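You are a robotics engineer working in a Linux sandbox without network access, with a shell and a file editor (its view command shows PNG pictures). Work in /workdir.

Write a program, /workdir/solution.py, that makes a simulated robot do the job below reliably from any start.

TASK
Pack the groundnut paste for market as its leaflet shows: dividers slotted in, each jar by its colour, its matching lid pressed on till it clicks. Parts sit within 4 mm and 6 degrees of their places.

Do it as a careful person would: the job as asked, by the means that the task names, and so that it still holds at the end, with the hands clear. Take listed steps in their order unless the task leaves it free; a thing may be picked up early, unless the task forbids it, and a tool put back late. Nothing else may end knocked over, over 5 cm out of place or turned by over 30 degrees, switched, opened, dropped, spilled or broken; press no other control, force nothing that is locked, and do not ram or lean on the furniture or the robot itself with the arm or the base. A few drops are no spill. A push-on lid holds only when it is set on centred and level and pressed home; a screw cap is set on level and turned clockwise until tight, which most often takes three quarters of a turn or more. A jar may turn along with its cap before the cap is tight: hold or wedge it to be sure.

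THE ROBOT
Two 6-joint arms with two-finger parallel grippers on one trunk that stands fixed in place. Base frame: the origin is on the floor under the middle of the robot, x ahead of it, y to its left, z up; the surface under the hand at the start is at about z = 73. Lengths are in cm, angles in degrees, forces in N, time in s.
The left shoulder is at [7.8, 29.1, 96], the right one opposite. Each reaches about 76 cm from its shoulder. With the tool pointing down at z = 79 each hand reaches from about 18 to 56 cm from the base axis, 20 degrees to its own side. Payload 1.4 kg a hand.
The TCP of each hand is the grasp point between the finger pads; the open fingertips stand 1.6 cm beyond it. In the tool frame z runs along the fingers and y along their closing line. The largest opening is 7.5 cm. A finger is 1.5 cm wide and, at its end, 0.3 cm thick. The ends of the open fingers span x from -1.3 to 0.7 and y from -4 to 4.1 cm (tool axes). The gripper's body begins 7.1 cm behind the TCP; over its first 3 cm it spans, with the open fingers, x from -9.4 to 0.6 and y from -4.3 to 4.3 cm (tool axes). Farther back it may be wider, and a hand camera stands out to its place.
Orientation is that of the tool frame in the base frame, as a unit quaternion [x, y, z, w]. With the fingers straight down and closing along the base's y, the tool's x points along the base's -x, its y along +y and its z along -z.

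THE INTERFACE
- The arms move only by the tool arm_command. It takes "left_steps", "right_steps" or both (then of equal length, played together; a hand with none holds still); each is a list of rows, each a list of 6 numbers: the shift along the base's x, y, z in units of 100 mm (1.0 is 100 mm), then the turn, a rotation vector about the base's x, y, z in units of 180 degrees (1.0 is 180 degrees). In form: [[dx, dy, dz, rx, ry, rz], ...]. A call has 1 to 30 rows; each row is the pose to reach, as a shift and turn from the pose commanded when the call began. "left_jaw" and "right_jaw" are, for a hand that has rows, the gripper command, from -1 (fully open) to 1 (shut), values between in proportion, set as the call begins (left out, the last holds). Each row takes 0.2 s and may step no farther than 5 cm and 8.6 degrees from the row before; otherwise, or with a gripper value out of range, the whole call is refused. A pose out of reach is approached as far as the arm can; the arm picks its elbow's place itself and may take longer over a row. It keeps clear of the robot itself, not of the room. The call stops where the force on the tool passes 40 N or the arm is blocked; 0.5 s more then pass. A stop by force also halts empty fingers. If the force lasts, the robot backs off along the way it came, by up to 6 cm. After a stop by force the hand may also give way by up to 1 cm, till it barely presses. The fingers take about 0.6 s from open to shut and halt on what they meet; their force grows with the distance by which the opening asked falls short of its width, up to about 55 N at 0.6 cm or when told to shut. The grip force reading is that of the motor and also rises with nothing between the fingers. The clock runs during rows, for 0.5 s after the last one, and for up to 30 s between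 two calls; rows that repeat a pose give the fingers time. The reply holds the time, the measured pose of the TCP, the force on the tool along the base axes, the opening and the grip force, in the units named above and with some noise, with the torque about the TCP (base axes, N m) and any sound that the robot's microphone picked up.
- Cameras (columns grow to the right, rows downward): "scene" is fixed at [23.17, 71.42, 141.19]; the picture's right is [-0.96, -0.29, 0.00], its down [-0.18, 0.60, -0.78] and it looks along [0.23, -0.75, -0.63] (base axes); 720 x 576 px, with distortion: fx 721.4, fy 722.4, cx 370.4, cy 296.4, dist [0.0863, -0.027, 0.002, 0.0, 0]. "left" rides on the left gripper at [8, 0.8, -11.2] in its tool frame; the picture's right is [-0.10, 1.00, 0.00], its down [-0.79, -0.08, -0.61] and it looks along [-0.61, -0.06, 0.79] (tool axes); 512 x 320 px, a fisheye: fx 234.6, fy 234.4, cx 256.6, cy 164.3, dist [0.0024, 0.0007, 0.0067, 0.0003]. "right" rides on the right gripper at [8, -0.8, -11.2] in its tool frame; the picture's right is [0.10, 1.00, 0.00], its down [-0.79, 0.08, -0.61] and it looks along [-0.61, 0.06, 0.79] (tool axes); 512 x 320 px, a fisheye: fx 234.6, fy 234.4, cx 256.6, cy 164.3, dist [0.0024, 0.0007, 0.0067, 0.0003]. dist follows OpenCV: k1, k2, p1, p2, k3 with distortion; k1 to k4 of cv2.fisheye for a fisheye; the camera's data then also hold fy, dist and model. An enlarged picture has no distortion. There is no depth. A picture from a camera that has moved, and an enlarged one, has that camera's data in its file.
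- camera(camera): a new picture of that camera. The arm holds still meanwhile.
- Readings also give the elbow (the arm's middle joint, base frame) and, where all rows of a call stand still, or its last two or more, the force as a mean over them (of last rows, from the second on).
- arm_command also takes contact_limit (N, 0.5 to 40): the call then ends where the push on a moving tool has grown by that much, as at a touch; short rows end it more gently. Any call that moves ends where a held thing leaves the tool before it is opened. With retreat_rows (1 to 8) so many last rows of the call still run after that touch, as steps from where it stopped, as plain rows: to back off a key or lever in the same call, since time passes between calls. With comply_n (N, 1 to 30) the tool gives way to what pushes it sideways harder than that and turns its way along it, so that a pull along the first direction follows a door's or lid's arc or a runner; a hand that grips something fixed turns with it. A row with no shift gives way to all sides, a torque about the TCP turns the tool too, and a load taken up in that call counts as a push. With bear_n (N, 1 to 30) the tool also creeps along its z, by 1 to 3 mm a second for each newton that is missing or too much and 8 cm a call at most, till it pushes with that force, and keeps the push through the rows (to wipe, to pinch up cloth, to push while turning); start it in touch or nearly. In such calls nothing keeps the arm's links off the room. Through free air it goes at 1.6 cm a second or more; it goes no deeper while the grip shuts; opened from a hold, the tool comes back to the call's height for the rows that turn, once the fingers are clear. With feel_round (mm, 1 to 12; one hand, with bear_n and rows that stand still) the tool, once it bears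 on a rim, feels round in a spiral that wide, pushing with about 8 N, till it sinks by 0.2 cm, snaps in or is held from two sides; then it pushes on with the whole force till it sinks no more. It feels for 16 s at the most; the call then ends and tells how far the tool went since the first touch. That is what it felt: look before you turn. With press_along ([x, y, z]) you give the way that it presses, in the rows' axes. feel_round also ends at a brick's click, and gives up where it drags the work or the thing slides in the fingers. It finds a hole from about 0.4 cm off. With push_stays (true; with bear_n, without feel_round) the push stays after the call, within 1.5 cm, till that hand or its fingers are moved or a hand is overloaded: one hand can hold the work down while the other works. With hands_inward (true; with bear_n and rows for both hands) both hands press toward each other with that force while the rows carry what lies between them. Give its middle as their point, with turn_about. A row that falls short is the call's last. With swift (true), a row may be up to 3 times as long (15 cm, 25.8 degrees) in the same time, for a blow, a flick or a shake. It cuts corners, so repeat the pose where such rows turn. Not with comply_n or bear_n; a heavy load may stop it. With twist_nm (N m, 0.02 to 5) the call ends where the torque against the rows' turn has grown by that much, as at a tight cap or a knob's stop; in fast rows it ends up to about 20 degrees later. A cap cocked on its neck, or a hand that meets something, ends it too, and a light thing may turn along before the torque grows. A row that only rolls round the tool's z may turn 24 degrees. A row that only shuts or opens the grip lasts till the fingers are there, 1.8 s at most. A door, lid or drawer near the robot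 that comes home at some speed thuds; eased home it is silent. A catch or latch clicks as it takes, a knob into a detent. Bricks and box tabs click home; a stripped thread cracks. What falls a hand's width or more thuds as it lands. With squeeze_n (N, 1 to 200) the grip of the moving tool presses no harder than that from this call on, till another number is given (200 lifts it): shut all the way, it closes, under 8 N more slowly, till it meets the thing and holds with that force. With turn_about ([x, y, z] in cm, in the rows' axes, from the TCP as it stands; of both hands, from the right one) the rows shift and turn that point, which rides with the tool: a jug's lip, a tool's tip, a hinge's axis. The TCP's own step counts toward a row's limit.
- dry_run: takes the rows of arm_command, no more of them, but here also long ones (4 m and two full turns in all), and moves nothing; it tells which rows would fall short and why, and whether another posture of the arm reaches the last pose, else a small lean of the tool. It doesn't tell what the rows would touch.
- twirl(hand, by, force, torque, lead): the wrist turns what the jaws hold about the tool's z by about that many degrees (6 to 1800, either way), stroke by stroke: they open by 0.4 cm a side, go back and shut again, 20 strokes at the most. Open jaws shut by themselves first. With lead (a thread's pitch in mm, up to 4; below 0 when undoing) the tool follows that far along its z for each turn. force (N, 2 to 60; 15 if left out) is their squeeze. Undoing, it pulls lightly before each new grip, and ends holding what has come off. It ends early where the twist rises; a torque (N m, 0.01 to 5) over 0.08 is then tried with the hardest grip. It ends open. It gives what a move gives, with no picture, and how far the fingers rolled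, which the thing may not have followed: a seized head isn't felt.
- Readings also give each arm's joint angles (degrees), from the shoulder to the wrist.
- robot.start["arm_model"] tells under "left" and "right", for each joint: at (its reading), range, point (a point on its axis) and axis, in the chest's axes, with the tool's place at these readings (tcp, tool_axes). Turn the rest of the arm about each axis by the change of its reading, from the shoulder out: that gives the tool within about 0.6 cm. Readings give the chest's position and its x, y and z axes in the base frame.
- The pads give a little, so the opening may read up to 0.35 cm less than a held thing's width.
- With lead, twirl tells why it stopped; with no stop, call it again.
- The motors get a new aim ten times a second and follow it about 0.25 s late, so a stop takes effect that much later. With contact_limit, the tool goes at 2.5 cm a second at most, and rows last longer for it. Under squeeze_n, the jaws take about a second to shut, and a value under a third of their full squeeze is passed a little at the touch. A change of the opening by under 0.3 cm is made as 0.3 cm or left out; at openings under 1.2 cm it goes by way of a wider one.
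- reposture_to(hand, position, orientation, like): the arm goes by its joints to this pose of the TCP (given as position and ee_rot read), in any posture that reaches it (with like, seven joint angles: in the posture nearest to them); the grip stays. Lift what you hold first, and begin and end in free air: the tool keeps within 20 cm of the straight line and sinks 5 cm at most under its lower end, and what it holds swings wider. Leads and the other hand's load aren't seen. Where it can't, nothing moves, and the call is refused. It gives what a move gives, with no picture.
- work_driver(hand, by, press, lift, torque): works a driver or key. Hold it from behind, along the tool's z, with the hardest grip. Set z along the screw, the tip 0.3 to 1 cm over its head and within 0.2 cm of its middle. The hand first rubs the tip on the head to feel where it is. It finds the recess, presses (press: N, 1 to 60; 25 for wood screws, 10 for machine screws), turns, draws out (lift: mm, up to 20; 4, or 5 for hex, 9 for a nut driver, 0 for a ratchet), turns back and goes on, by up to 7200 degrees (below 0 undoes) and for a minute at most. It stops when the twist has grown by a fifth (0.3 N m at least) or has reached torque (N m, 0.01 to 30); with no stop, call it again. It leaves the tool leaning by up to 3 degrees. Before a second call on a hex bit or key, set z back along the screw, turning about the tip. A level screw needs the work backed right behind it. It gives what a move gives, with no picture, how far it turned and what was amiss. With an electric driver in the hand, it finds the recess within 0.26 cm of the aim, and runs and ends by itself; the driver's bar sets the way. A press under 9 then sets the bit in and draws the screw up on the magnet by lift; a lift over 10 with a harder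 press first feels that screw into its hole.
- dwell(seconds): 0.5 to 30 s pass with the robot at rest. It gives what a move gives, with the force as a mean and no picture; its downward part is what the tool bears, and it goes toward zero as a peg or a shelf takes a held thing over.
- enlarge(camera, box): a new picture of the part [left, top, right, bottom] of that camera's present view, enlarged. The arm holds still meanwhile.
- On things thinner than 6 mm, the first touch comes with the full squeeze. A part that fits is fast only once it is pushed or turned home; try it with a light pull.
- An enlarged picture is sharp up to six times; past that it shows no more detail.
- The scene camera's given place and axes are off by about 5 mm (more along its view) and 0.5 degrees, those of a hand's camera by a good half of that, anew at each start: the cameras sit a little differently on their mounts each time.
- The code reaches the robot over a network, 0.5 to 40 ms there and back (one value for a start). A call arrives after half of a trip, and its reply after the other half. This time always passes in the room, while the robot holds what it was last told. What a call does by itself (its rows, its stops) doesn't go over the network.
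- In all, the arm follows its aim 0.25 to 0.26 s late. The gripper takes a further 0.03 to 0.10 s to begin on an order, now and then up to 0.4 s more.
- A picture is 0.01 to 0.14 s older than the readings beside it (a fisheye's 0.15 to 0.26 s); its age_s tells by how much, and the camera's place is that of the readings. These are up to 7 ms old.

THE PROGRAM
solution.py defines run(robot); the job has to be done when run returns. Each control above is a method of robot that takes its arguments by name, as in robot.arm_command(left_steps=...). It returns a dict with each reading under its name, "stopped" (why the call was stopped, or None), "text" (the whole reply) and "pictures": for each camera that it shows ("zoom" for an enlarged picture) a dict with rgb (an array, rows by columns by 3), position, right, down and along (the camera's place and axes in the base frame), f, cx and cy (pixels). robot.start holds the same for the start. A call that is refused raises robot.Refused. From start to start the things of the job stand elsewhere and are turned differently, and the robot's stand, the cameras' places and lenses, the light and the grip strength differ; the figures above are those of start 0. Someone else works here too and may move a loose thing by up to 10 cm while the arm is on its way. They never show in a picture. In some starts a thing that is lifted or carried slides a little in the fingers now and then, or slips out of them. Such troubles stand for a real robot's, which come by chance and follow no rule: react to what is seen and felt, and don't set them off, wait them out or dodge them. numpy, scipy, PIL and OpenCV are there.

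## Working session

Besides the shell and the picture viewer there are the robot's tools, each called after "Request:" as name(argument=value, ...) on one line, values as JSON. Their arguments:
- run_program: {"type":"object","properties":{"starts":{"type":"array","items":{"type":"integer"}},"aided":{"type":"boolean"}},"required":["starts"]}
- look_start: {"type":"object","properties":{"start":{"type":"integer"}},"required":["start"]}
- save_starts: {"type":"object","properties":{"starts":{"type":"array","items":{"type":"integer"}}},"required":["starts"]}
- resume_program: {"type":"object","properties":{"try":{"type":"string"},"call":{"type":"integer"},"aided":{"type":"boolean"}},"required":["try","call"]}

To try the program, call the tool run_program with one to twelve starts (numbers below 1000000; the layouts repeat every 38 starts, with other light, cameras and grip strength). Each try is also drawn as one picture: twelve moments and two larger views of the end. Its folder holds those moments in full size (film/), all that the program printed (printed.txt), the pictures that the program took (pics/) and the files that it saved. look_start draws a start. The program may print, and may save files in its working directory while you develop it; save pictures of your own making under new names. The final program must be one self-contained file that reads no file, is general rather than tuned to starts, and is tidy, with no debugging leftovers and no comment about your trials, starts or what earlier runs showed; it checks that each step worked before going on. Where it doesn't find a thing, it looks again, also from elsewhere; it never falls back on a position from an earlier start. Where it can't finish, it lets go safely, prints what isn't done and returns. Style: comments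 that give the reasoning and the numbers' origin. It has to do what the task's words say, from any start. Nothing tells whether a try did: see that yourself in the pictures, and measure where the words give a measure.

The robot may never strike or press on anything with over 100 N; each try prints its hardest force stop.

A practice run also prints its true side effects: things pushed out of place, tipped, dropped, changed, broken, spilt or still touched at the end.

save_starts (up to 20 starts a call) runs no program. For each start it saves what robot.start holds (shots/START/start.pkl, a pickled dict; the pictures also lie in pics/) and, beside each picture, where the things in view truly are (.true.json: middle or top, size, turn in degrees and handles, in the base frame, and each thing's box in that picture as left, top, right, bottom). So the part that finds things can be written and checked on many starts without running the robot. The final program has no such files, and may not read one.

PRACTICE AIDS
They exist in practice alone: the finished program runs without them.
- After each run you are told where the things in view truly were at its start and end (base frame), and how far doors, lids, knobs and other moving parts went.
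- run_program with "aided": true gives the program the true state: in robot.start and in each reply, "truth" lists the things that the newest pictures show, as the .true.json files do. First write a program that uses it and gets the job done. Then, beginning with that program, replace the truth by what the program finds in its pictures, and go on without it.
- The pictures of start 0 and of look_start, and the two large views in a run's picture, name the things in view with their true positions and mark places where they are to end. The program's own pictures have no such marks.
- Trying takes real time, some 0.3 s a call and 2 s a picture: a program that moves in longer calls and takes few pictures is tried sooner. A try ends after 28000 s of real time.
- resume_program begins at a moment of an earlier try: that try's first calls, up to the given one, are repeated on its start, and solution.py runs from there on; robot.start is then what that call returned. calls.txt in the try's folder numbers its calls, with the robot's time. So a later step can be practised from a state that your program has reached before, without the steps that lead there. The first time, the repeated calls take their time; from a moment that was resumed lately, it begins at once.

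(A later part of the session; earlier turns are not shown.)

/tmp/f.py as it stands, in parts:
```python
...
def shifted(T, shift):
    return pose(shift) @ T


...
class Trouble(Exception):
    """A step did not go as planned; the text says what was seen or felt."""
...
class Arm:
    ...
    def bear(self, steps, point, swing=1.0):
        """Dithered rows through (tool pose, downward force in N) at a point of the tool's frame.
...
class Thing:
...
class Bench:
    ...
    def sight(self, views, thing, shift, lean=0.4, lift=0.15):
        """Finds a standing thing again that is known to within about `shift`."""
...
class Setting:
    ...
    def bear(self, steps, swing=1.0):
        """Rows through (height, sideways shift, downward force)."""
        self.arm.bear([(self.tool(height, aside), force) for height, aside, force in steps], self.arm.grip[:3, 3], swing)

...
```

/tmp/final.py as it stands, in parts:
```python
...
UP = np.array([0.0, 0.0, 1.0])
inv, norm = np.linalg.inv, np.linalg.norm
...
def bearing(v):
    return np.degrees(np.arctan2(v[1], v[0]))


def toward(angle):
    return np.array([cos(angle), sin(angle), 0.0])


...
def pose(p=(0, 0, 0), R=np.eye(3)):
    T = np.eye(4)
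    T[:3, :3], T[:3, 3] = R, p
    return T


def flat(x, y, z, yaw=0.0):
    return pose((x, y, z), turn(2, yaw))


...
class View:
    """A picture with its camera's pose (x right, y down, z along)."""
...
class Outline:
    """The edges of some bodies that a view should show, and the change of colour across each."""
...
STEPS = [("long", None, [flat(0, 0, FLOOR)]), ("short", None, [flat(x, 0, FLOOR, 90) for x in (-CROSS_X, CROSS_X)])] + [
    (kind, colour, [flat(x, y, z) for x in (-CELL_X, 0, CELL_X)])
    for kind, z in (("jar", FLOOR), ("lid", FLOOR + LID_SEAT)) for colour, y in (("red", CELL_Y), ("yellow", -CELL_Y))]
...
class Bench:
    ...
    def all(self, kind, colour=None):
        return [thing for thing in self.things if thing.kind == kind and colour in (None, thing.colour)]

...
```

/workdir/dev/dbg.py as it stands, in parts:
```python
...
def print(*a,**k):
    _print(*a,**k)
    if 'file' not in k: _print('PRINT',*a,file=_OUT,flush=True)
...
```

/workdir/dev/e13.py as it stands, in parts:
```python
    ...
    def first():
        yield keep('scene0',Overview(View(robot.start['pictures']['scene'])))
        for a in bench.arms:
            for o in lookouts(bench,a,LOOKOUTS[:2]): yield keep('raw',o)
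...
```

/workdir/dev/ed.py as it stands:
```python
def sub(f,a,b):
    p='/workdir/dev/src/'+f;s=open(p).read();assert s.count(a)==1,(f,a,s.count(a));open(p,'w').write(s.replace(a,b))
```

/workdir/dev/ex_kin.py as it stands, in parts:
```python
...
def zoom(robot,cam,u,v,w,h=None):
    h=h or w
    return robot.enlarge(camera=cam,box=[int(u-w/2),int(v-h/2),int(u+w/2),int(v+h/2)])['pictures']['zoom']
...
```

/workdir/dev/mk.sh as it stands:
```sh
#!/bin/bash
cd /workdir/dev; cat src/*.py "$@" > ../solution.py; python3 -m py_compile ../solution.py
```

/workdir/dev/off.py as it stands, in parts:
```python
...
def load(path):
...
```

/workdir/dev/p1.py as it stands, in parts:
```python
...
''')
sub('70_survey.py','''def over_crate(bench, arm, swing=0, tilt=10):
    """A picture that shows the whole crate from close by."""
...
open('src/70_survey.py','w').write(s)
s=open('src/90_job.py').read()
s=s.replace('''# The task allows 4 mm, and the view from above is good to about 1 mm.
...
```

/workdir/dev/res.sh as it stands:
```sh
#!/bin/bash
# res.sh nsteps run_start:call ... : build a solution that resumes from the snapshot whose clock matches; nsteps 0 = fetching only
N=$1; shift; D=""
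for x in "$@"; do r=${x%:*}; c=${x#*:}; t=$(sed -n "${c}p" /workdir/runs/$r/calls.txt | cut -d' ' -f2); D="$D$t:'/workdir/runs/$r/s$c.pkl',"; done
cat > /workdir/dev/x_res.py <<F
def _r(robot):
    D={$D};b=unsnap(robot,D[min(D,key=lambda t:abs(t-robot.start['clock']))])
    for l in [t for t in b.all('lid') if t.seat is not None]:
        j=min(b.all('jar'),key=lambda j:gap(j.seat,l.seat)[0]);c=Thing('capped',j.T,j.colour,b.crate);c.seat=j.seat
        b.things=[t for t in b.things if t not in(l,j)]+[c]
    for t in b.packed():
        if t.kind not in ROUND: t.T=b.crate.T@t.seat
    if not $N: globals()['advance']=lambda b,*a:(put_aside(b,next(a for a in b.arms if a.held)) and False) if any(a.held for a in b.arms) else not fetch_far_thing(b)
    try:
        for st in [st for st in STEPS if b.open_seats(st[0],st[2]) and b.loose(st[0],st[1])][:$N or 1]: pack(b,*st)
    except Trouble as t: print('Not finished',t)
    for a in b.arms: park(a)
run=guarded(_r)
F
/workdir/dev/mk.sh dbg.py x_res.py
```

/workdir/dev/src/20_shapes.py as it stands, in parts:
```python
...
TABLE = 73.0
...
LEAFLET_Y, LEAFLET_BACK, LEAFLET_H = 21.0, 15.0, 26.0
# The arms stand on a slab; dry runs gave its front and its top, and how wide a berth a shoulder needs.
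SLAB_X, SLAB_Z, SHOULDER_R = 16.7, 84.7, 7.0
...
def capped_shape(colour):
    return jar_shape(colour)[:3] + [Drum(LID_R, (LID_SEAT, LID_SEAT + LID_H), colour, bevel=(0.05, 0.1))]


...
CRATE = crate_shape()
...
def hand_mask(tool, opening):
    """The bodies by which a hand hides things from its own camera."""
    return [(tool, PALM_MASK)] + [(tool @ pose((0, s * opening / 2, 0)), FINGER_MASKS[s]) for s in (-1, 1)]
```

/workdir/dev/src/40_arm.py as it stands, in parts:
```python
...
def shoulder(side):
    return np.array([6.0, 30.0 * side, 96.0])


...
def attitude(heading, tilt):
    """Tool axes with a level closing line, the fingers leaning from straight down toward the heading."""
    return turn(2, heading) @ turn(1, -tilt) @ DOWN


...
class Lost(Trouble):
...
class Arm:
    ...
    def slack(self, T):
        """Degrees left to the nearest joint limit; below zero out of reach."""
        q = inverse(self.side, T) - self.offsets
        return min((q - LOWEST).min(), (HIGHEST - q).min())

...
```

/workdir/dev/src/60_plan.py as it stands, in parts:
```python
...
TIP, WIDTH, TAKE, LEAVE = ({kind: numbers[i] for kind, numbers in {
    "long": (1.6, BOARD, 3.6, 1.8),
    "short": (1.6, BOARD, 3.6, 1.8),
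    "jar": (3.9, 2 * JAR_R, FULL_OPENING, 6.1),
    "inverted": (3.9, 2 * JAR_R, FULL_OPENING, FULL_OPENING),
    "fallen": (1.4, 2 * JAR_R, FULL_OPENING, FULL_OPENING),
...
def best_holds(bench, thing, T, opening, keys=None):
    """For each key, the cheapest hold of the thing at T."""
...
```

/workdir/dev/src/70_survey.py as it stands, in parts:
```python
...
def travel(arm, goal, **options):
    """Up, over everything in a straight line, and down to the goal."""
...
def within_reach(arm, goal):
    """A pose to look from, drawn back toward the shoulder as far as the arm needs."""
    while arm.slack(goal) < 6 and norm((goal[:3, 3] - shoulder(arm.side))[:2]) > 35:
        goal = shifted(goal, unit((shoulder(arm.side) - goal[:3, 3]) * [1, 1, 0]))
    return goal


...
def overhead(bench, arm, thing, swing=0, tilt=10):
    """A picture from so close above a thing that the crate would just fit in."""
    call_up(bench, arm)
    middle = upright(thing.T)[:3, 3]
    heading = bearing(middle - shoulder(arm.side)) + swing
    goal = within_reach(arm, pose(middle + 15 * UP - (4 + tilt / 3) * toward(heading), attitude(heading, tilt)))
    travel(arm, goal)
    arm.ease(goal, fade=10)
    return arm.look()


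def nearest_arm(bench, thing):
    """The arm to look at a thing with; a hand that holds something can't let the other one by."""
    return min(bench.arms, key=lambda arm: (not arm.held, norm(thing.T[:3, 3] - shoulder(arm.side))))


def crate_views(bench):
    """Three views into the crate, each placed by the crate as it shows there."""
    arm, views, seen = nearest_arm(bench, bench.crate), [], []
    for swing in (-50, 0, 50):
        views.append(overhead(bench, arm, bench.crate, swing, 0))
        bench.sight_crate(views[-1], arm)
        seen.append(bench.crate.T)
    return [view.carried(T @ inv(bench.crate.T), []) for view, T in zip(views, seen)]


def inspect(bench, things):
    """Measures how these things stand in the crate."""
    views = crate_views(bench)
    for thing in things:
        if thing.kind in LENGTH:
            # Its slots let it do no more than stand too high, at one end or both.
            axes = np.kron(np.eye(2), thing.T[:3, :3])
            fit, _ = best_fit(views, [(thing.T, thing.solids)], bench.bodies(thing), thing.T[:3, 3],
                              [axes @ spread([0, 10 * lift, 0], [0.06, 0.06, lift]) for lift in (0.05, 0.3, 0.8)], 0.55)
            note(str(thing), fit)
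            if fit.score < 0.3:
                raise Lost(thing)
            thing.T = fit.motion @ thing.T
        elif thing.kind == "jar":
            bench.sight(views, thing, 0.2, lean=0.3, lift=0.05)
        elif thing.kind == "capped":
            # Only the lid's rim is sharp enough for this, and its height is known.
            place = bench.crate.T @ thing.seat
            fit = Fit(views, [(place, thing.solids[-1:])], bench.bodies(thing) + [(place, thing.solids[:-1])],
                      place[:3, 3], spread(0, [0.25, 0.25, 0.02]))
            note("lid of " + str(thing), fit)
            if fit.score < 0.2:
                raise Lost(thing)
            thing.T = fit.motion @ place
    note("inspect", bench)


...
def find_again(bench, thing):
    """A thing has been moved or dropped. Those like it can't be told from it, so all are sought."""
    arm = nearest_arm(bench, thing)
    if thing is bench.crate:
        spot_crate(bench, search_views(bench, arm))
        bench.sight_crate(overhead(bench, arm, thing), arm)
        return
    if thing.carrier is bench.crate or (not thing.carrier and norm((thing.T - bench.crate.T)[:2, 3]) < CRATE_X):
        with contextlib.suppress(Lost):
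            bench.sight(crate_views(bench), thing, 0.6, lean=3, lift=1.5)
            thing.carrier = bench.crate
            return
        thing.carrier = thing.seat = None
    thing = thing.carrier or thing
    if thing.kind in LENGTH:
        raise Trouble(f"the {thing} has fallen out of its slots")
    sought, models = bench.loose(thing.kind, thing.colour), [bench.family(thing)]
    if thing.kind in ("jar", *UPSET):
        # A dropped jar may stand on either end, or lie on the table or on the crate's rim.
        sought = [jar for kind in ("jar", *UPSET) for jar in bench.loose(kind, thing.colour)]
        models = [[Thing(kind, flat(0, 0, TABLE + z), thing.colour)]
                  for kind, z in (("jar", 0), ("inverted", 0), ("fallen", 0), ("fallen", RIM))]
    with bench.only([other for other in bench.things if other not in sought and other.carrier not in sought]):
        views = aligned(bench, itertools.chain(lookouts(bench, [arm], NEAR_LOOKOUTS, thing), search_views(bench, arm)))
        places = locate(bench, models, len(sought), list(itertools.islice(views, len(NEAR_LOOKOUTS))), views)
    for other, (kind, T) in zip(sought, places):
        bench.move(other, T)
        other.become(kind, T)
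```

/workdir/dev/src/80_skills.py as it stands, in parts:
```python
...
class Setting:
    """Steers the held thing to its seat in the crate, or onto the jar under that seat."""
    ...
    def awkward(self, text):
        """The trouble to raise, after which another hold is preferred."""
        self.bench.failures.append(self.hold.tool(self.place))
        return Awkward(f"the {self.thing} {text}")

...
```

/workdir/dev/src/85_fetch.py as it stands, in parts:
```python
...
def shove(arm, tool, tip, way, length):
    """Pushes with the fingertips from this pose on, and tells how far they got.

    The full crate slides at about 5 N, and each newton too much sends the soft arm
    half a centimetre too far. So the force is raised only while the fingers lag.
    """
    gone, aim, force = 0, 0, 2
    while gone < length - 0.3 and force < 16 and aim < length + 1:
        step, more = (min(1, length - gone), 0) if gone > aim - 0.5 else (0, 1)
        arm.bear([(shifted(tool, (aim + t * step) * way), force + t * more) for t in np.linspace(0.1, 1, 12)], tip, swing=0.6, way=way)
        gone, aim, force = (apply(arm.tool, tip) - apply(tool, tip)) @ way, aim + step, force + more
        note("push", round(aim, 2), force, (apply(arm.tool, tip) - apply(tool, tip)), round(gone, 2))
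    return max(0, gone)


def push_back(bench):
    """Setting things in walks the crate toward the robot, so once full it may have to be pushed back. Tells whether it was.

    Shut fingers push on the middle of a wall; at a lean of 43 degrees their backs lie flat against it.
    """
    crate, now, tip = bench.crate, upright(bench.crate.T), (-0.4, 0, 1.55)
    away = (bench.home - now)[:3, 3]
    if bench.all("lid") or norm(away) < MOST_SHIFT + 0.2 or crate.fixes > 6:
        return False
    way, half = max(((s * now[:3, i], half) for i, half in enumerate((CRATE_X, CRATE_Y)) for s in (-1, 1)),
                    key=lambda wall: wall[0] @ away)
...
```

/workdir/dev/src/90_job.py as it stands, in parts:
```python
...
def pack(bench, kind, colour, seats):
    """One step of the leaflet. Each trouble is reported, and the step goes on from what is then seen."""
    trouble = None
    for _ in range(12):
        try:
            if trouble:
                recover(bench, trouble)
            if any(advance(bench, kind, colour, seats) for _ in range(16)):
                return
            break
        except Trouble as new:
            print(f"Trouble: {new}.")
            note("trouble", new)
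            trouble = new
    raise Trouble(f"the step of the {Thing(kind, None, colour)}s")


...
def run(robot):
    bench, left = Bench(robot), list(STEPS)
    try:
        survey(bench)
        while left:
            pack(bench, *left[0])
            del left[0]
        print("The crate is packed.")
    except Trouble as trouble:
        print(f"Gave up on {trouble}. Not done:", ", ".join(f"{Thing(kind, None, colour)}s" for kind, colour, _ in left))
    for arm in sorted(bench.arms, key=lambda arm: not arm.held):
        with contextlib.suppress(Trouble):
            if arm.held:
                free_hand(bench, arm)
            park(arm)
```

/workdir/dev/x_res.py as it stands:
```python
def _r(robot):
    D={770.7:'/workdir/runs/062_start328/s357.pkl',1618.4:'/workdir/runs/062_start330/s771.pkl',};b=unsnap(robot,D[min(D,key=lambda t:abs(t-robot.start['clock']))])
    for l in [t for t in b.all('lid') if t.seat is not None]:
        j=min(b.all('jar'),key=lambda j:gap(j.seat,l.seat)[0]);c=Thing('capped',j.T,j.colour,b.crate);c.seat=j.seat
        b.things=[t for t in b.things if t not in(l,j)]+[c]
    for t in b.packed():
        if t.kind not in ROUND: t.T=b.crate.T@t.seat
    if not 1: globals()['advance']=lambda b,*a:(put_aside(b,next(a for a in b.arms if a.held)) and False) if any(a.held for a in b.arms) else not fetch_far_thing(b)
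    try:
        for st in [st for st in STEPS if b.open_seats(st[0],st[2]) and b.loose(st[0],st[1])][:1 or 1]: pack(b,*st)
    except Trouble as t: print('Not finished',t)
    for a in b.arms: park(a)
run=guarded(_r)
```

```bash
cd /workdir/dev; ls /workdir/runs/064_start330/pics | tail -4; cat /workdir/runs/064_start330/pics/$(ls /workdir/runs/064_start330/pics | grep zoom.json | tail -1); echo; cat ed.py; ls *.py | tr '\n' ' '; cat fin.py
```

```text
994_right.json
994_right.png
997_right.json
997_right.png
{"position": [37.13, 5.53, 99.29], "right": [-0.3676, 0.9283, 0.0558], "down": [0.7766, 0.2734, 0.5677], "along": [0.5117, 0.2521, -0.8213], "f": 276.5, "cx": 257.3, "cy": 326.1, "age_s": 0.22}
def sub(f,a,b):
    p='/workdir/dev/src/'+f;s=open(p).read();assert s.count(a)==1,(f,a,s.count(a));open(p,'w').write(s.replace(a,b))
ab.py c1.py c2.py c3.py cal1.py cal2.py cal3.py cam0.py ck.py d1.py dbg.py dbg_old.py drift.py drop2.py dry.py e0.py e1.py e10.py e11.py e12.py e13.py e2.py e20.py e21.py e22.py e23.py e24.py e25.py e3.py e4.py e5.py e6.py e7.py e8.py e9.py ed.py ex_base.py ex_kin.py fg1.py fin.py fs.py geo1.py geo2.py ins.py jl.py jumps.py k1.py kin0.py kin1.py lg.py lib.py off.py old_skills.py ov.py p.py p1.py r2.py r3.py r4.py r5.py r6.py r7.py r8.py reach.py reach2.py rk.py sc.py sh.py sm.py sv0.py sv1.py sv2.py sv3.py sv3b.py sv4.py sv5.py t1.py t2.py t3.py t4.py t5.py t6.py t7.py t8.py t_22.py t_37.py t_al.py t_cp.py t_cp2.py t_cp3.py t_cr.py t_dr.py t_ed.py t_edge.py t_f.py t_g.py t_g2.py t_g3.py t_gl.py t_hd.py t_in.py t_lf.py t_pb.py t_q.py t_sc.py t_sk.py t_sl.py t_st.py t_su.py top.py top2.py util.py x_ab.py x_e.py x_e2.py x_f.py x_res.py """Builds the final solution.py: src without the note(...) statements."""
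import ast,glob,sys,py_compile
src=''.join(open(f).read() for f in sorted(glob.glob('/workdir/dev/src/*.py')))
tree=ast.parse(src);drop=set()
for n in ast.walk(tree):
    if isinstance(n,ast.Expr) and isinstance(n.value,ast.Call) and getattr(n.value.func,'id','')=='note':
        drop|=set(range(n.lineno,n.end_lineno+1))
out=''.join(l for i,l in enumerate(src.splitlines(True),1) if i not in drop)
path=sys.argv[1] if len(sys.argv)>1 else '/workdir/solution.py'
open(path,'w').write(out);py_compile.compile(path,doraise=True)
tree=ast.parse(out)
# unused locals, arguments and globals
loads={n.id for n in ast.walk(tree) if isinstance(n,ast.Name) and isinstance(n.ctx,ast.Load)}|{n.attr for n in ast.walk(tree) if isinstance(n,ast.Attribute) and isinstance(n.ctx,ast.Load)}
for f in ast.walk(tree):
    if isinstance(f,(ast.FunctionDef,ast.ClassDef)) and f.name not in loads and not f.name.startswith('__') and f.name!='run': print('unused def',f.name)
    if isinstance(f,ast.FunctionDef):
        l={n.id for n in ast.walk(f) if isinstance(n,ast.Name) and isinstance(n.ctx,ast.Load)}
        s={n.id for n in ast.walk(f) if isinstance(n,ast.Name) and isinstance(n.ctx,ast.Store)}|{a.arg for a in f.args.args}
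        if s-l-{'_','self'}: print('unused in',f.name,s-l-{'_','self'})
    if isinstance(f,ast.Attribute) and isinstance(f.ctx,ast.Store) and f.attr not in loads: print('unused attr',f.attr)
for n in tree.body:
    if isinstance(n,ast.Assign):
        for m in ast.walk(n):
            if isinstance(m,ast.Name) and isinstance(m.ctx,ast.Store) and m.id not in loads: print('unused global',m.id)
print(len(out.splitlines()),'lines; long:',[(i,len(l)) for i,l in enumerate(out.splitlines(),1) if len(l)>130])
assert 'note(' not in out and 'truth' not in out
```

```bash
cd /workdir/dev; cat > t_ov.py <<'E'
import glob,json
from PIL import Image
exec(''.join(open(f).read() for f in sorted(glob.glob('src/*.py'))))
def note(*a):pass
D='/workdir/runs/064_start330/pics/'
z=sorted(glob.glob(D+'*zoom.json'))[-1];pic=json.load(open(z));pic['rgb']=np.array(Image.open(z[:-4]+'png').convert('RGB'));print(pic['rgb'].shape)
import pickle
d=pickle.load(open('/workdir/runs/064_start330/L885.pkl','rb'))
class A(Arm):
    def __init__(s,side,m): s.side=side;s.offsets=np.zeros(6);s.mount=m
arms=[A(1,d['arms'][0][2]),A(-1,d['arms'][1][2])]
def goal(arm,middle,swing,tilt,most,rise):
    heading=bearing(middle-shoulder(arm.side))+swing
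    for lean in range(tilt,max(tilt,most)+1,4):
        g=pose(middle+(15+rise*lean)*UP-(4+lean/3)*toward(heading),attitude(heading,lean))
        if arm.slack(g)>=6: break
    return within_reach(arm,g),lean
for c in [(58,4.5,-65),(59,-3,20),(61,-1,-100),(61,7,80),(56,1,0),(56,-10,45),(48,6,0)]:
    C=flat(c[0],c[1],TABLE,c[2]);arm=arms[0] if c[1]>0 else arms[1]
    th=[(C@s,capped_shape('red')) for st in STEPS[2:4] for s in st[2]]
    for most,rise in((0,0),(8,0),(12,0),(16,0),(24,0)):
        n=np.zeros(6,int);el=[]
        for sw in(-50,0,50):
            g,l=goal(arm,C[:3,3],sw,0,most,rise);v=View(pic);v.T=g@arm.mount;v.hand=hand_mask(g,7.5)
            e=v.T[:3,3]-C[:3,3]-7*UP;el.append((l,round(bearing((norm(e[:2]),e[2]))),round(norm(e))))
            for i,(T,s) in enumerate(th): n[i]+=len(Outline(v,[(T,s[-1:])],[(C,CRATE),(T,s[:-1])]+th[:i]+th[i+1:]).points)
        print(c,most,n,el)
E
python3 t_ov.py
```

```text
(512, 512, 3)
(58, 4.5, -65) 0 [151 115   9 177 141 100] [(0, 45, 27), (0, 41, 29), (0, 44, 28)]
(58, 4.5, -65) 8 [173 165  81 185 176 137] [(8, 43, 26), (8, 43, 26), (8, 42, 27)]
(58, 4.5, -65) 12 [162 159 115 184 191 131] [(12, 41, 26), (12, 43, 25), (12, 41, 26)]
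(58, 4.5, -65) 16 [161 155 126 187 190 141] [(16, 38, 27), (12, 43, 25), (16, 38, 27)]
(58, 4.5, -65) 24 [153 170 143 187 190 147] [(20, 36, 27), (12, 43, 25), (20, 36, 27)]
(59, -3, 20) 0 [176 113  20 185 134  56] [(0, 42, 28), (0, 40, 30), (0, 43, 28)]
(59, -3, 20) 8 [182 148  69 190 152 121] [(8, 40, 28), (8, 41, 27), (8, 41, 27)]
(59, -3, 20) 12 [189 161  80 183 161 137] [(12, 38, 28), (12, 42, 26), (12, 39, 27)]
(59, -3, 20) 16 [174 162 111 176 157 136] [(16, 37, 28), (16, 39, 26), (16, 37, 27)]
(59, -3, 20) 24 [173 181 150 182 173 148] [(24, 32, 28), (16, 39, 26), (24, 32, 28)]
(61, -1, -100) 0 [ 18  48 131 103 100 157] [(0, 39, 31), (0, 36, 32), (0, 40, 30)]
(61, -1, -100) 8 [ 75 115 145 147 140 171] [(8, 38, 29), (8, 37, 29), (8, 39, 29)]
(61, -1, -100) 12 [ 94 115 150 138 172 184] [(12, 37, 29), (12, 38, 28), (12, 37, 28)]
(61, -1, -100) 16 [ 94 138 157 132 178 195] [(16, 34, 29), (16, 38, 27), (16, 35, 29)]
(61, -1, -100) 24 [121 149 165 143 189 176] [(24, 30, 30), (20, 35, 27), (24, 30, 30)]
(61, 7, 80) 0 [168 129 146  73  54 125] [(0, 43, 28), (0, 40, 30), (0, 42, 28)]
(61, 7, 80) 8 [141 180 181 125  97 149] [(8, 41, 27), (8, 42, 27), (8, 40, 28)]
(61, 7, 80) 12 [171 192 186 135 125 146] [(12, 39, 27), (12, 42, 26), (12, 39, 28)]
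(61, 7, 80) 16 [177 191 168 133 157 149] [(16, 37, 27), (16, 39, 26), (16, 37, 28)]
(61, 7, 80) 24 [166 190 166 152 177 158] [(24, 32, 28), (16, 39, 26), (24, 32, 28)]
(56, 1, 0) 0 [191 138 110 148 101  17] [(0, 45, 27), (0, 41, 29), (0, 44, 28)]
(56, 1, 0) 8 [192 169 137 178 148  84] [(8, 43, 26), (8, 43, 26), (8, 42, 27)]
(56, 1, 0) 12 [185 169 129 176 163 108] [(12, 41, 26), (12, 43, 25), (12, 41, 26)]
(56, 1, 0) 16 [183 182 124 166 167 120] [(16, 38, 27), (12, 43, 25), (16, 38, 27)]
(56, 1, 0) 24 [185 173 140 158 184 152] [(20, 36, 27), (12, 43, 25), (20, 36, 27)]
(56, -10, 45) 0 [186 182 131 174 164  63] [(0, 49, 25), (0, 46, 26), (0, 50, 25)]
(56, -10, 45) 8 [181 194 153 165 165 127] [(8, 47, 25), (8, 48, 24), (8, 47, 25)]
(56, -10, 45) 12 [183 194 158 163 163 138] [(12, 43, 25), (8, 48, 24), (12, 43, 25)]
(56, -10, 45) 16 [183 194 158 163 163 138] [(12, 43, 25), (8, 48, 24), (12, 43, 25)]
(56, -10, 45) 24 [183 194 158 163 163 138] [(12, 43, 25), (8, 48, 24), (12, 43, 25)]
(48, 6, 0) 0 [176 167 146 167 184 137] [(0, 58, 23), (0, 58, 23), (0, 58, 23)]
(48, 6, 0) 8 [176 167 146 167 184 137] [(0, 58, 23), (0, 58, 23), (0, 58, 23)]
(48, 6, 0) 12 [176 167 146 167 184 137] [(0, 58, 23), (0, 58, 23), (0, 58, 23)]
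(48, 6, 0) 16 [176 167 146 167 184 137] [(0, 58, 23), (0, 58, 23), (0, 58, 23)]
(48, 6, 0) 24 [176 167 146 167 184 137] [(0, 58, 23), (0, 58, 23), (0, 58, 23)]
```

```bash
cd /workdir/runs/064_start330; grep -n -E "PLAN|held|misfit|grip|take miss|TROUBLE" log.txt | cut -c1-170 | head -48
```

```text
1:PLAN red lid [ 51.11 -11.67] [0.  3.3] left 37 0.0 -43 5.9 call 771
6:  take miss [-0.04  0.15  0.14]
7:  grip 5.33
8:    [5] held red lid score 0.71 n 36 z 0.5 [ 0.   -0.07  0.    0.04 -0.    0.  ]
10:    [7] held red lid score 0.60 n 37 z 0.3 [ 0.    1.01  0.    0.04  0.   -0.06]
12:     misfit [-0.24 -0.1   6.19 -0.24 -0.1   6.19] 0.3 TRUE [-0.  0.  6.] tilt 1 dz 0.2 EST [-0.24 -0.09  6.19] 789
14:    [10] held red lid score 0.52 n 34 z 1.6 [ 0.   -7.13  0.   -0.01  0.01 -0.35]
16:     misfit [-0.03  0.01  4.19 -0.03  0.01  4.19] 7.4 TRUE [0.27 0.1  3.8 ] tilt 1 dz 0.1 EST [-0.11 -0.06  4.18] 792
18:    [13] held red lid score 0.61 n 41 z 1.2 [ 0.    3.53  0.   -0.08 -0.01  0.49]
19:     misfit [-1.39 -1.36  1.57 -1.39 -1.36  1.57] 3.7 TRUE [-1.35 -1.24  1.6 ] tilt 5 dz 0.6 EST [-1.35 -1.33  1.57] 795
21:    [15] held red lid score 0.58 n 38 z 0.7 [0.   0.53 0.   0.   0.01 0.04]
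22:     misfit [0.17 0.16 2.41 0.17 0.16 2.41] 1.0 TRUE [0.27 0.1  2.4 ] tilt 0 dz -0.0 EST [0.16 0.16 2.41] 798
24:    [17] held red lid score 0.52 n 30 z 0.6 [ 0.   -0.21  0.    0.04 -0.    0.01]
25:     misfit [0.85 0.65 1.11 0.85 0.65 1.11] 2.1 TRUE [0.88 0.69 1.2 ] tilt 1 dz 0.1 EST [0.83 0.63 1.11] 801
27:    [19] held red lid score 0.45 n 27 z 1.0 [ 0.    0.94  0.   -0.01 -0.   -0.01]
28:     misfit [0.56 0.63 1.12 0.56 0.63 1.12] 0.9 TRUE [1.14 0.79 1.2 ] tilt 0 dz -0.0 EST [0.55 0.62 1.12] 805
30:    [21] held red lid score 0.54 n 33 z 0.9 [ 0.    0.62  0.   -0.05  0.   -0.01]
32:     misfit [0.65 0.36 4.94 0.65 0.36 4.94] 0.5 TRUE [0.71 0.33 4.9 ] tilt 1 dz 0.2 EST [0.65 0.37 4.94] 810
34:    [24] held red lid score 0.61 n 40 z 1.2 [ 0.   -1.6   0.    0.18  0.02  0.49]
36:     misfit [0.51 0.4  3.98 0.51 0.4  3.98] 1.8 TRUE [0.44 0.24 4.1 ] tilt 1 dz 0.1 EST [0.49 0.39 3.98] 813
38:    [27] held red lid score 0.59 n 46 z 0.8 [ 0.    2.02  0.    0.16 -0.02  0.26]
39:     misfit [-0.05 -0.17  2.13 -0.05 -0.17  2.13] 1.8 TRUE [-0.08 -0.18  2.2 ] tilt 3 dz 0.3 EST [-0.03 -0.16  2.12] 816
41:    [29] held red lid score 0.72 n 50 z 0.6 [ 0.    0.27  0.   -0.03  0.02  0.02]
42:     misfit [ 0.2  -0.03  0.93  0.2  -0.03  0.93] 0.8 TRUE [-0.01  0.22  1.1 ] tilt 0 dz 0.1 EST [ 0.19 -0.03  0.93] 819
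44:    [31] held red lid score 0.71 n 49 z 1.8 [ 0.    7.78  0.    0.07 -0.02 -0.38]
45:     misfit [-0.28 -0.25  0.43 -0.28 -0.25  0.43] 7.2 TRUE [0.04 0.09 0.4 ] tilt 6 dz 0.7 EST [-0.21 -0.19  0.42] 823
53:PLAN red lid [ 71.88 -11.68] [-6.6  3.3] right 49 0.0 26 13.4 call 834
59:  take miss [ 0.   -0.18  0.07]
60:  grip 5.32
61:    [40] held red lid score 0.76 n 51 z 0.9 [ 0.    0.1   0.   -0.06 -0.02 -0.01]
63:    [41] held red lid score 0.87 n 49 z 0.4 [ 0.   -0.31  0.   -0.    0.   -0.03]
64:PLAN red lid [43.95 -8.66] [-6.6  3.3] left 26 0.0 -46 2.4 call 857
68:  take miss [ 0.15  0.13 -0.07]
69:  grip 5.39
70:    [45] held red lid score 0.88 n 43 z 0.9 [ 0.    0.01  0.    0.07 -0.02  0.02]
72:    [47] held red lid score 0.68 n 41 z 0.2 [ 0.    0.    0.    0.01  0.01 -0.  ]
74:     misfit [0.42 0.43 7.66 0.42 0.43 7.66] 2.7 TRUE [0.39 0.37 7.6 ] tilt 3 dz 0.3 EST [0.4  0.4  7.66] 876
76:    [50] held red lid score 0.74 n 42 z 0.5 [ 0.   -0.77  0.   -0.08  0.03  0.13]
78:     misfit [-0.04 -0.11  4.12 -0.04 -0.11  4.12] 0.7 TRUE [-0.08 -0.18  4.1 ] tilt 1 dz 0.1 EST [-0.05 -0.12  4.12] 879
80:    [53] held red lid score 0.75 n 44 z 0.3 [ 0.   -0.22  0.   -0.   -0.    0.01]
81:     misfit [-0.14 -0.14  1.68 -0.14 -0.14  1.68] 0.5 TRUE [-0.22 -0.23  1.7 ] tilt 2 dz 0.2 EST [-0.14 -0.14  1.68] 882
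83:    [55] held red lid score 0.68 n 45 z 0.2 [ 0.   -0.11  0.   -0.   -0.01  0.01]
84:     misfit [-0.04  0.05  0.26 -0.04  0.05  0.26] 0.1 TRUE [-0.09  0.04  0.3 ] tilt 1 dz 0.1 EST [-0.04  0.05  0.26] 885
100:TROUBLE the red jar with its lid is not where it was [('<genexpr>', 2826), ('advance', 2779), ('straighten', 2742), ('inspect', 1589)] call 908
```

```bash
cd /workdir/dev; cat > t_ed.py <<'E'
from ed import sub
sub('70_survey.py','''    goal = within_reach(arm, pose(middle + 15 * UP - (4 + tilt / 3) * toward(heading), attitude(heading, tilt)))
    travel(arm, goal)
''','''    # Were the hand only drawn back for reach, its palm would hide the far end of the crate; so it leans first.
    goals = [pose(middle + 15 * UP - (4 + lean / 3) * toward(heading), attitude(heading, lean))
             for lean in range(tilt, max(tilt, 12) + 1, 4)]
    goal = within_reach(arm, next((goal for goal in goals if arm.slack(goal) >= 6), goals[-1]))
    travel(arm, goal)
''')
sub('70_survey.py','''def crate_views(bench):
    """Three views into the crate, each placed by the crate as it shows there."""
    arm, views, seen = nearest_arm(bench, bench.crate), [], []
''','''def crate_views(bench, arm):
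    """Three views into the crate, each placed by the crate as it shows there."""
    views, seen = [], []
''')
sub('70_survey.py','''    views = crate_views(bench)
''','''    views = crate_views(bench, nearest_arm(bench, bench.crate))
''')
sub('70_survey.py','''        with contextlib.suppress(Lost):
            bench.sight(crate_views(bench), thing, 0.6, lean=3, lift=1.5)
            thing.carrier = bench.crate
            return
        thing.carrier = thing.seat = None
''','''        # A thing that was packed is more likely hidden than gone, so the other hand looks too.
        others = [other for other in bench.arms if other is not arm and thing.seat is not None and not arm.held]
        for looker in [arm] + others:
            with contextlib.suppress(Lost):
                bench.sight(crate_views(bench, looker), thing, 0.6, lean=3, lift=1.5)
                thing.carrier = bench.crate
                return
        if thing.kind == "capped":
            raise Trouble(f"the {thing} is not in its cell")
        thing.carrier = thing.seat = None
''')
sub('85_fetch.py','''        arm.bear([(shifted(tool, (aim + t * step) * way), force + t * more) for t in np.linspace(0.1, 1, 12)], tip, swing=0.6, way=way)
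''','''        steps = [(shifted(tool, (aim + t * step) * way), force + t * more) for t in np.linspace(0.1, 1, 12)]
        arm.bear(steps, tip, swing=0.6, way=way)
''')
sub('85_fetch.py','''    """Setting things in walks the crate toward the robot, so once full it may have to be pushed back. Tells whether it was.
''','''    """Setting things in walks the crate toward the robot; once full it may have to be pushed back. Tells whether it was.
''')
sub('90_job.py','''    except Trouble as trouble:
        print(f"Gave up on {trouble}. Not done:", ", ".join(f"{Thing(kind, None, colour)}s" for kind, colour, _ in left))
''','''    except (Trouble, ValueError) as trouble:
        # A ValueError is a fit or a plan without a solution; the hands must still let go safely.
        print(f"Gave up: {trouble}. Not done:", ", ".join(f"{Thing(kind, None, colour)}s" for kind, colour, _ in left))
''')
sub('90_job.py','''    raise Trouble(f"the step of the {Thing(kind, None, colour)}s")''','''    raise Trouble(f"the step of the {Thing(kind, None, colour)}s does not succeed")''')
E
python3 t_ed.py; python3 fin.py /tmp/f.py; grep -n "crate_views" src/*; cat res2.sh; cat sm.py | head -40
```

```text
unused in edges {'eye'}
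2830 lines; long: [(2344, 131)]
src/70_survey.py:132:def crate_views(bench, arm):
src/70_survey.py:144:    views = crate_views(bench, nearest_arm(bench, bench.crate))
src/70_survey.py:285:                bench.sight(crate_views(bench, looker), thing, 0.6, lean=3, lift=1.5)
#!/bin/bash
# res2.sh run_start:call ... : resume the last step
./res.sh 1 "$@"; sed -i 's/for st in \[st for st in STEPS.*: pack/for st in STEPS[-1:]: pack/' x_res.py; ./mk.sh dbg.py x_res.py
import sys,glob,re
# compact summary of a batch
for d in sorted(glob.glob(f'/workdir/runs/{sys.argv[1]}_*'),key=lambda d:int(d.split('start')[1])):
    L=open(d+'/log.txt').read().split('\n');o=[];n=0;F=''
    for l in L:
        if l.startswith('PLAN'):
            m=re.match(r'PLAN (.*?) \[.*\] \[.*\] (\w+) (-?\d+)',l);o.append(' '+''.join(w[0] for w in m[1].split())+':'+m[2][0].upper()+m[3] if m else ' '+l[5:40]);n=0;F=''
        elif 'misfit' in l: n+=1
        elif l.startswith('  press'): F=l.split()[1]
        elif 'DONE' in l: o.append(f'/{n}'+(f'F{F}' if F else ''))
        elif 'RELAY' in l: o.append('>relay')
        elif l.startswith(('TROUBLE','JUDGE','END')+(('INSPECT',) if len(sys.argv)>2 else ())) or 'Gave up' in l or 'Not fin' in l or 'FAILED' in l or ('STOP' in l and 'snap' not in l): o.append('\n    '+re.sub(r'; the comm.*one','',re.sub(r"[\[\]()',]",'',l.strip()) if 'INSP' not in l else l)[:200]+'\n   ')
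    print(d.split('/')[-1],re.sub(r'\n\s*\n','\n',''.join(o)).rstrip())
```

```bash
cd /workdir/dev; sed -n 2344p /tmp/f.py; grep -n "^PLAN" /workdir/runs/062_start328/log.txt | cut -c1-110 | head -20
```

```text
    ways = [(divider, hold) for divider in dividers for hold in best_holds(bench, divider, divider.T, TAKE[divider.kind]).values()]
22:PLAN shift rack [-4.2  0. ] [0.] left 12 call 45
31:PLAN shift crate [-3.64 -2.1 ] [-24.] left 19 call 61
40:PLAN long divider [36.31  8.8 ] [0. 0.] left 19 -5.0 -79 1.5 call 80
78:PLAN short divider [28.03  7.5 ] [-3.3  0. ] right 32 -2.6 101 3.0 call 141
113:PLAN short divider [32.4   8.76] [3.3 0. ] right 26 -2.6 101 1.7 call 193
153:PLAN drag [ 77.13 -16.59] [-6.99 -0.02] right 52 52 call 256
172:PLAN red jar [44.24 32.98] [-6.6  3.3] left 12 0.0 -6 6.9 call 293
183:PLAN red jar [42.22 -2.42] [-6.6  3.3] right 32 0.0 37 3.1 call 315
207:PLAN red jar [66.62 33.59] [0.  3.3] left 37 0.0 3 5.5 call 350
212:PLAN red jar [71.04 29.55] [0.  3.3] left 45 0.0 20 7.8 call 357
322:PLAN red jar [54.66 19.77] [6.6 3.3] left 19 0.0 -12 1.2 call 494
```

```bash
cd /workdir/dev; cat > t_ed.py <<'E'
from ed import sub
sub('85_fetch.py','''    ways = [(divider, hold) for divider in dividers for hold in best_holds(bench, divider, divider.T, TAKE[divider.kind]).values()]
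''','''    ways = [(divider, hold) for divider in dividers
            for hold in best_holds(bench, divider, divider.T, TAKE[divider.kind]).values()]
''')
E
python3 t_ed.py; ./res.sh 1 062_start330:771; cat > x_force.py <<'E'
_F={'look':0,'insp':0}
_sl=Setting.look
def _fl(self,pushed=False):
    _sl(self,pushed);_F['look']+=1
    if _F['look']==2: raise self.awkward('is forced aside')
Setting.look=_fl
_ins=inspect
def inspect(b,things):
    _ins(b,things);_F['insp']+=1
    if _F['insp']==1 and b.all('capped'): raise Lost(b.all('capped')[0])
E
./mk.sh dbg.py x_res.py x_force.py
```

```text
(no output)
```

Request:
resume_program(try="062_start330", call=771, aided=true)

```text
start 330: the program ran to its end; ended at 1954 s after 163 calls; force stops 0; side effects: none; picture: runs/065_start330/film.png
truly, at the start (base frame, cm): market crate middle [61.5, 6.5, 75.3], turned -90.0 degrees; long divider middle [48.4, 5.7, 75.6], turned -97.0 degrees; short divider middle [40.1, 6.7, 75.6], turned -97.0 degrees; short divider middle [44.3, 6.2, 75.6], turned -97.0 degrees; smooth paste jar middle [75.5, 12.2, 76.1], turned -71.0 degrees; smooth paste jar middle [56.9, 29.6, 76.1], turned -80.0 degrees; smooth paste jar middle [41.1, 23.3, 76.1], turned 37.0 degrees; crunchy paste jar middle [70.9, 28.3, 76.1], turned 150.0 degrees; crunchy paste jar middle [60.4, 22.0, 76.1], turned 92.0 degrees; crunchy paste jar middle [40.4, 33.3, 76.1], turned 86.0 degrees; jar lid middle [70.6, -20.4, 73.8], turned -146.0 degrees; jar lid middle [63.0, -11.6, 73.8], turned -10.0 degrees; jar lid middle [45.0, -24.3, 73.8], turned 77.0 degrees; jar lid middle [75.0, -2.7, 73.8], turned 90.0 degrees; jar lid middle [56.7, -24.2, 73.8], turned 68.0 degrees;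 jar lid middle [50.5, -10.0, 73.8], turned -50.0 degrees
truly, at the end (base frame, cm): market crate middle [58.0, 4.5, 75.3], turned -65.0 degrees; long divider middle [58.0, 4.4, 75.6], turned -65.0 degrees; short divider middle [59.4, 1.4, 75.6], turned -155.0 degrees; short divider middle [56.7, 7.4, 75.6], turned 25.0 degrees; smooth paste jar middle [57.9, -2.8, 76.9], turned -80.0 degrees; smooth paste jar middle [52.1, 9.1, 76.9], turned -103.0 degrees; smooth paste jar middle [55.2, 2.8, 76.9], turned 29.0 degrees; crunchy paste jar middle [63.8, -0.3, 76.9], turned 171.0 degrees; crunchy paste jar middle [58.7, 11.6, 76.9], turned 81.0 degrees; crunchy paste jar middle [61.4, 5.8, 76.9], turned -24.0 degrees; jar lid middle [70.6, -20.4, 73.8], turned -146.0 degrees; jar lid middle [63.0, -11.6, 73.8], turned -10.0 degrees; jar lid middle [45.0, -24.3, 73.8], turned 77.0 degrees; jar lid middle [61.4, 5.8, 79.6], turned 94.0 degrees; jar lid middle [63.8, -0.3, 79.6], turned 171.0 degrees; jar lid middle [58.7, 11.6, 79.6], turned -48.0 degrees
Trouble: the red lid is forced aside.
Trouble: the red jar with its lid is not where it was.
```

```bash
cd /workdir/dev; python3 sm.py 065 i; grep -E "ASIDE|lid of|with its lid" /workdir/runs/065_start330/log.txt | cut -c1-130
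```

```text
065_start330  rl:L37
    TROUBLE the red lid is forced aside cap 2209 arrive 2028 lower 2043 _fl 3019 call 793
    rl:R49/5F20 rl:L32/4F20
    INSPECT  j[-1 -1 1][-1 -1] j[3 1 0][4 0] j[0 3 -1][0 1] c[1 0 0][2 -1] c[2 3 0][3 3] c[4 4 0][5 3]
    TROUBLE the red jar with its lid is not where it was <genexpr> 2836 advance 2789 straighten 2752 inspect 3024 call 901
    INSPECT  j[-1 -1 1][-1 -1] j[3 1 0][4 0] j[0 3 0][0 1] c[1 0 0][2 -1] c[1 3 0][3 3] c[4 4 0][5 3]
    JUDGE 12  l1/-0 s1/-0 s1/-0 j1/0 j1/0 j4/0 j2/0 j6/0! j4/0! l4/-0! l2/-0 l6/-0!
    END calls 934 clock 1954.3 real 239 cpu 25
  ASIDE 29.3 32 [50.  -8.8]
    [59] lid of red jar with its lid score 0.82 n 77 z 0.4 [ 0.    0.    0.    0.04 -0.07 -0.  ]
    [60] lid of red jar with its lid score 0.81 n 152 z 1.6 [ 0.    0.    0.    0.37 -0.02 -0.01]
    [61] lid of red jar with its lid score 0.81 n 176 z 2.2 [ 0.    0.    0.    0.5  -0.22 -0.01]
PRINT Trouble: the red jar with its lid is not where it was.
TROUBLE the red jar with its lid is not where it was [('<genexpr>', 2836), ('advance', 2789), ('straighten', 2752), ('inspect', 30
    [65] red jar with its lid score 0.69 n 212 z 0.5 [-0.42  1.22  0.   -0.04 -0.07  0.03]
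    [72] lid of red jar with its lid score 0.80 n 74 z 0.4 [ 0.    0.    0.    0.04 -0.07 -0.  ]
    [73] lid of red jar with its lid score 0.80 n 151 z 1.5 [ 0.    0.    0.    0.36 -0.   -0.01]
    [74] lid of red jar with its lid score 0.82 n 180 z 2.2 [ 0.    0.    0.    0.51 -0.21 -0.01]
```

```bash
cd /workdir/dev; python3 - <<'E'
from ed import sub
sub('20_shapes.py',"# The arms stand on a slab; dry runs gave its front and its top, and how wide a berth a shoulder needs.","# The arms stand on a slab: its front, its top and the berth that a shoulder needs, as dry_run tells them.")
E
python3 fin.py; grep -n -i -E "(#|\"\"\").*\b(runs?|trials?|starts|earlier|seed|layout|practice|debug)\b" ../solution.py | cut -c1-170; cat ck.py; rm -rf src_bak14; cp -r src src_bak14; md5sum ../solution.py
```

```text
unused in edges {'eye'}
2831 lines; long: []
254:# The crate: x runs along it, y toward its red wall, z up from the table.
259:# Dividers: x runs along them, z up from their lower edge.
265:# A fallen jar: x runs toward its mouth, z up from what it lies on. This is the jar's own frame in that one.
269:# The leaflet is an A3 sheet that leans back by 30 degrees; x runs away from the robot.
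927:        """Runs rows through these joint readings, in as many calls as it takes."""
"""stdin rows: start  crate x y yaw | long x y | short x y x y | red x y *3 | yellow x y *3"""
import sys,numpy as np
for l in sys.stdin:
    v=[float(x) for x in l.replace('|',' ').split()]
    if not v: continue
    s,c,yaw,P=int(v[0]),np.array(v[1:3]),np.radians(v[3]),np.array(v[4:]).reshape(-1,2)
    Q=(P-c)@np.array([[np.cos(yaw),-np.sin(yaw)],[np.sin(yaw),np.cos(yaw)]])
    seats=[[(0,0)]]+[[(-3.3,0),(3.3,0)]]*2+[[(x,3.3) for x in(-6.6,0,6.6)]]*3+[[(x,-3.3) for x in(-6.6,0,6.6)]]*3
    flip=[[(x,-y) for x,y in S] for S in seats]
    e=min(([10*min(np.hypot(*(q-p)) for p in S) for q,S in zip(Q,SS)] for SS in (seats,flip)),key=max)
    side='smooth at local '+('+y' if Q[3,1]>0 else '-y')
    print(s,np.round(e,1),'max',round(max(e),1),side)
e3271fffa51b8a33b754a1bbd51f48fa  ../solution.py
```

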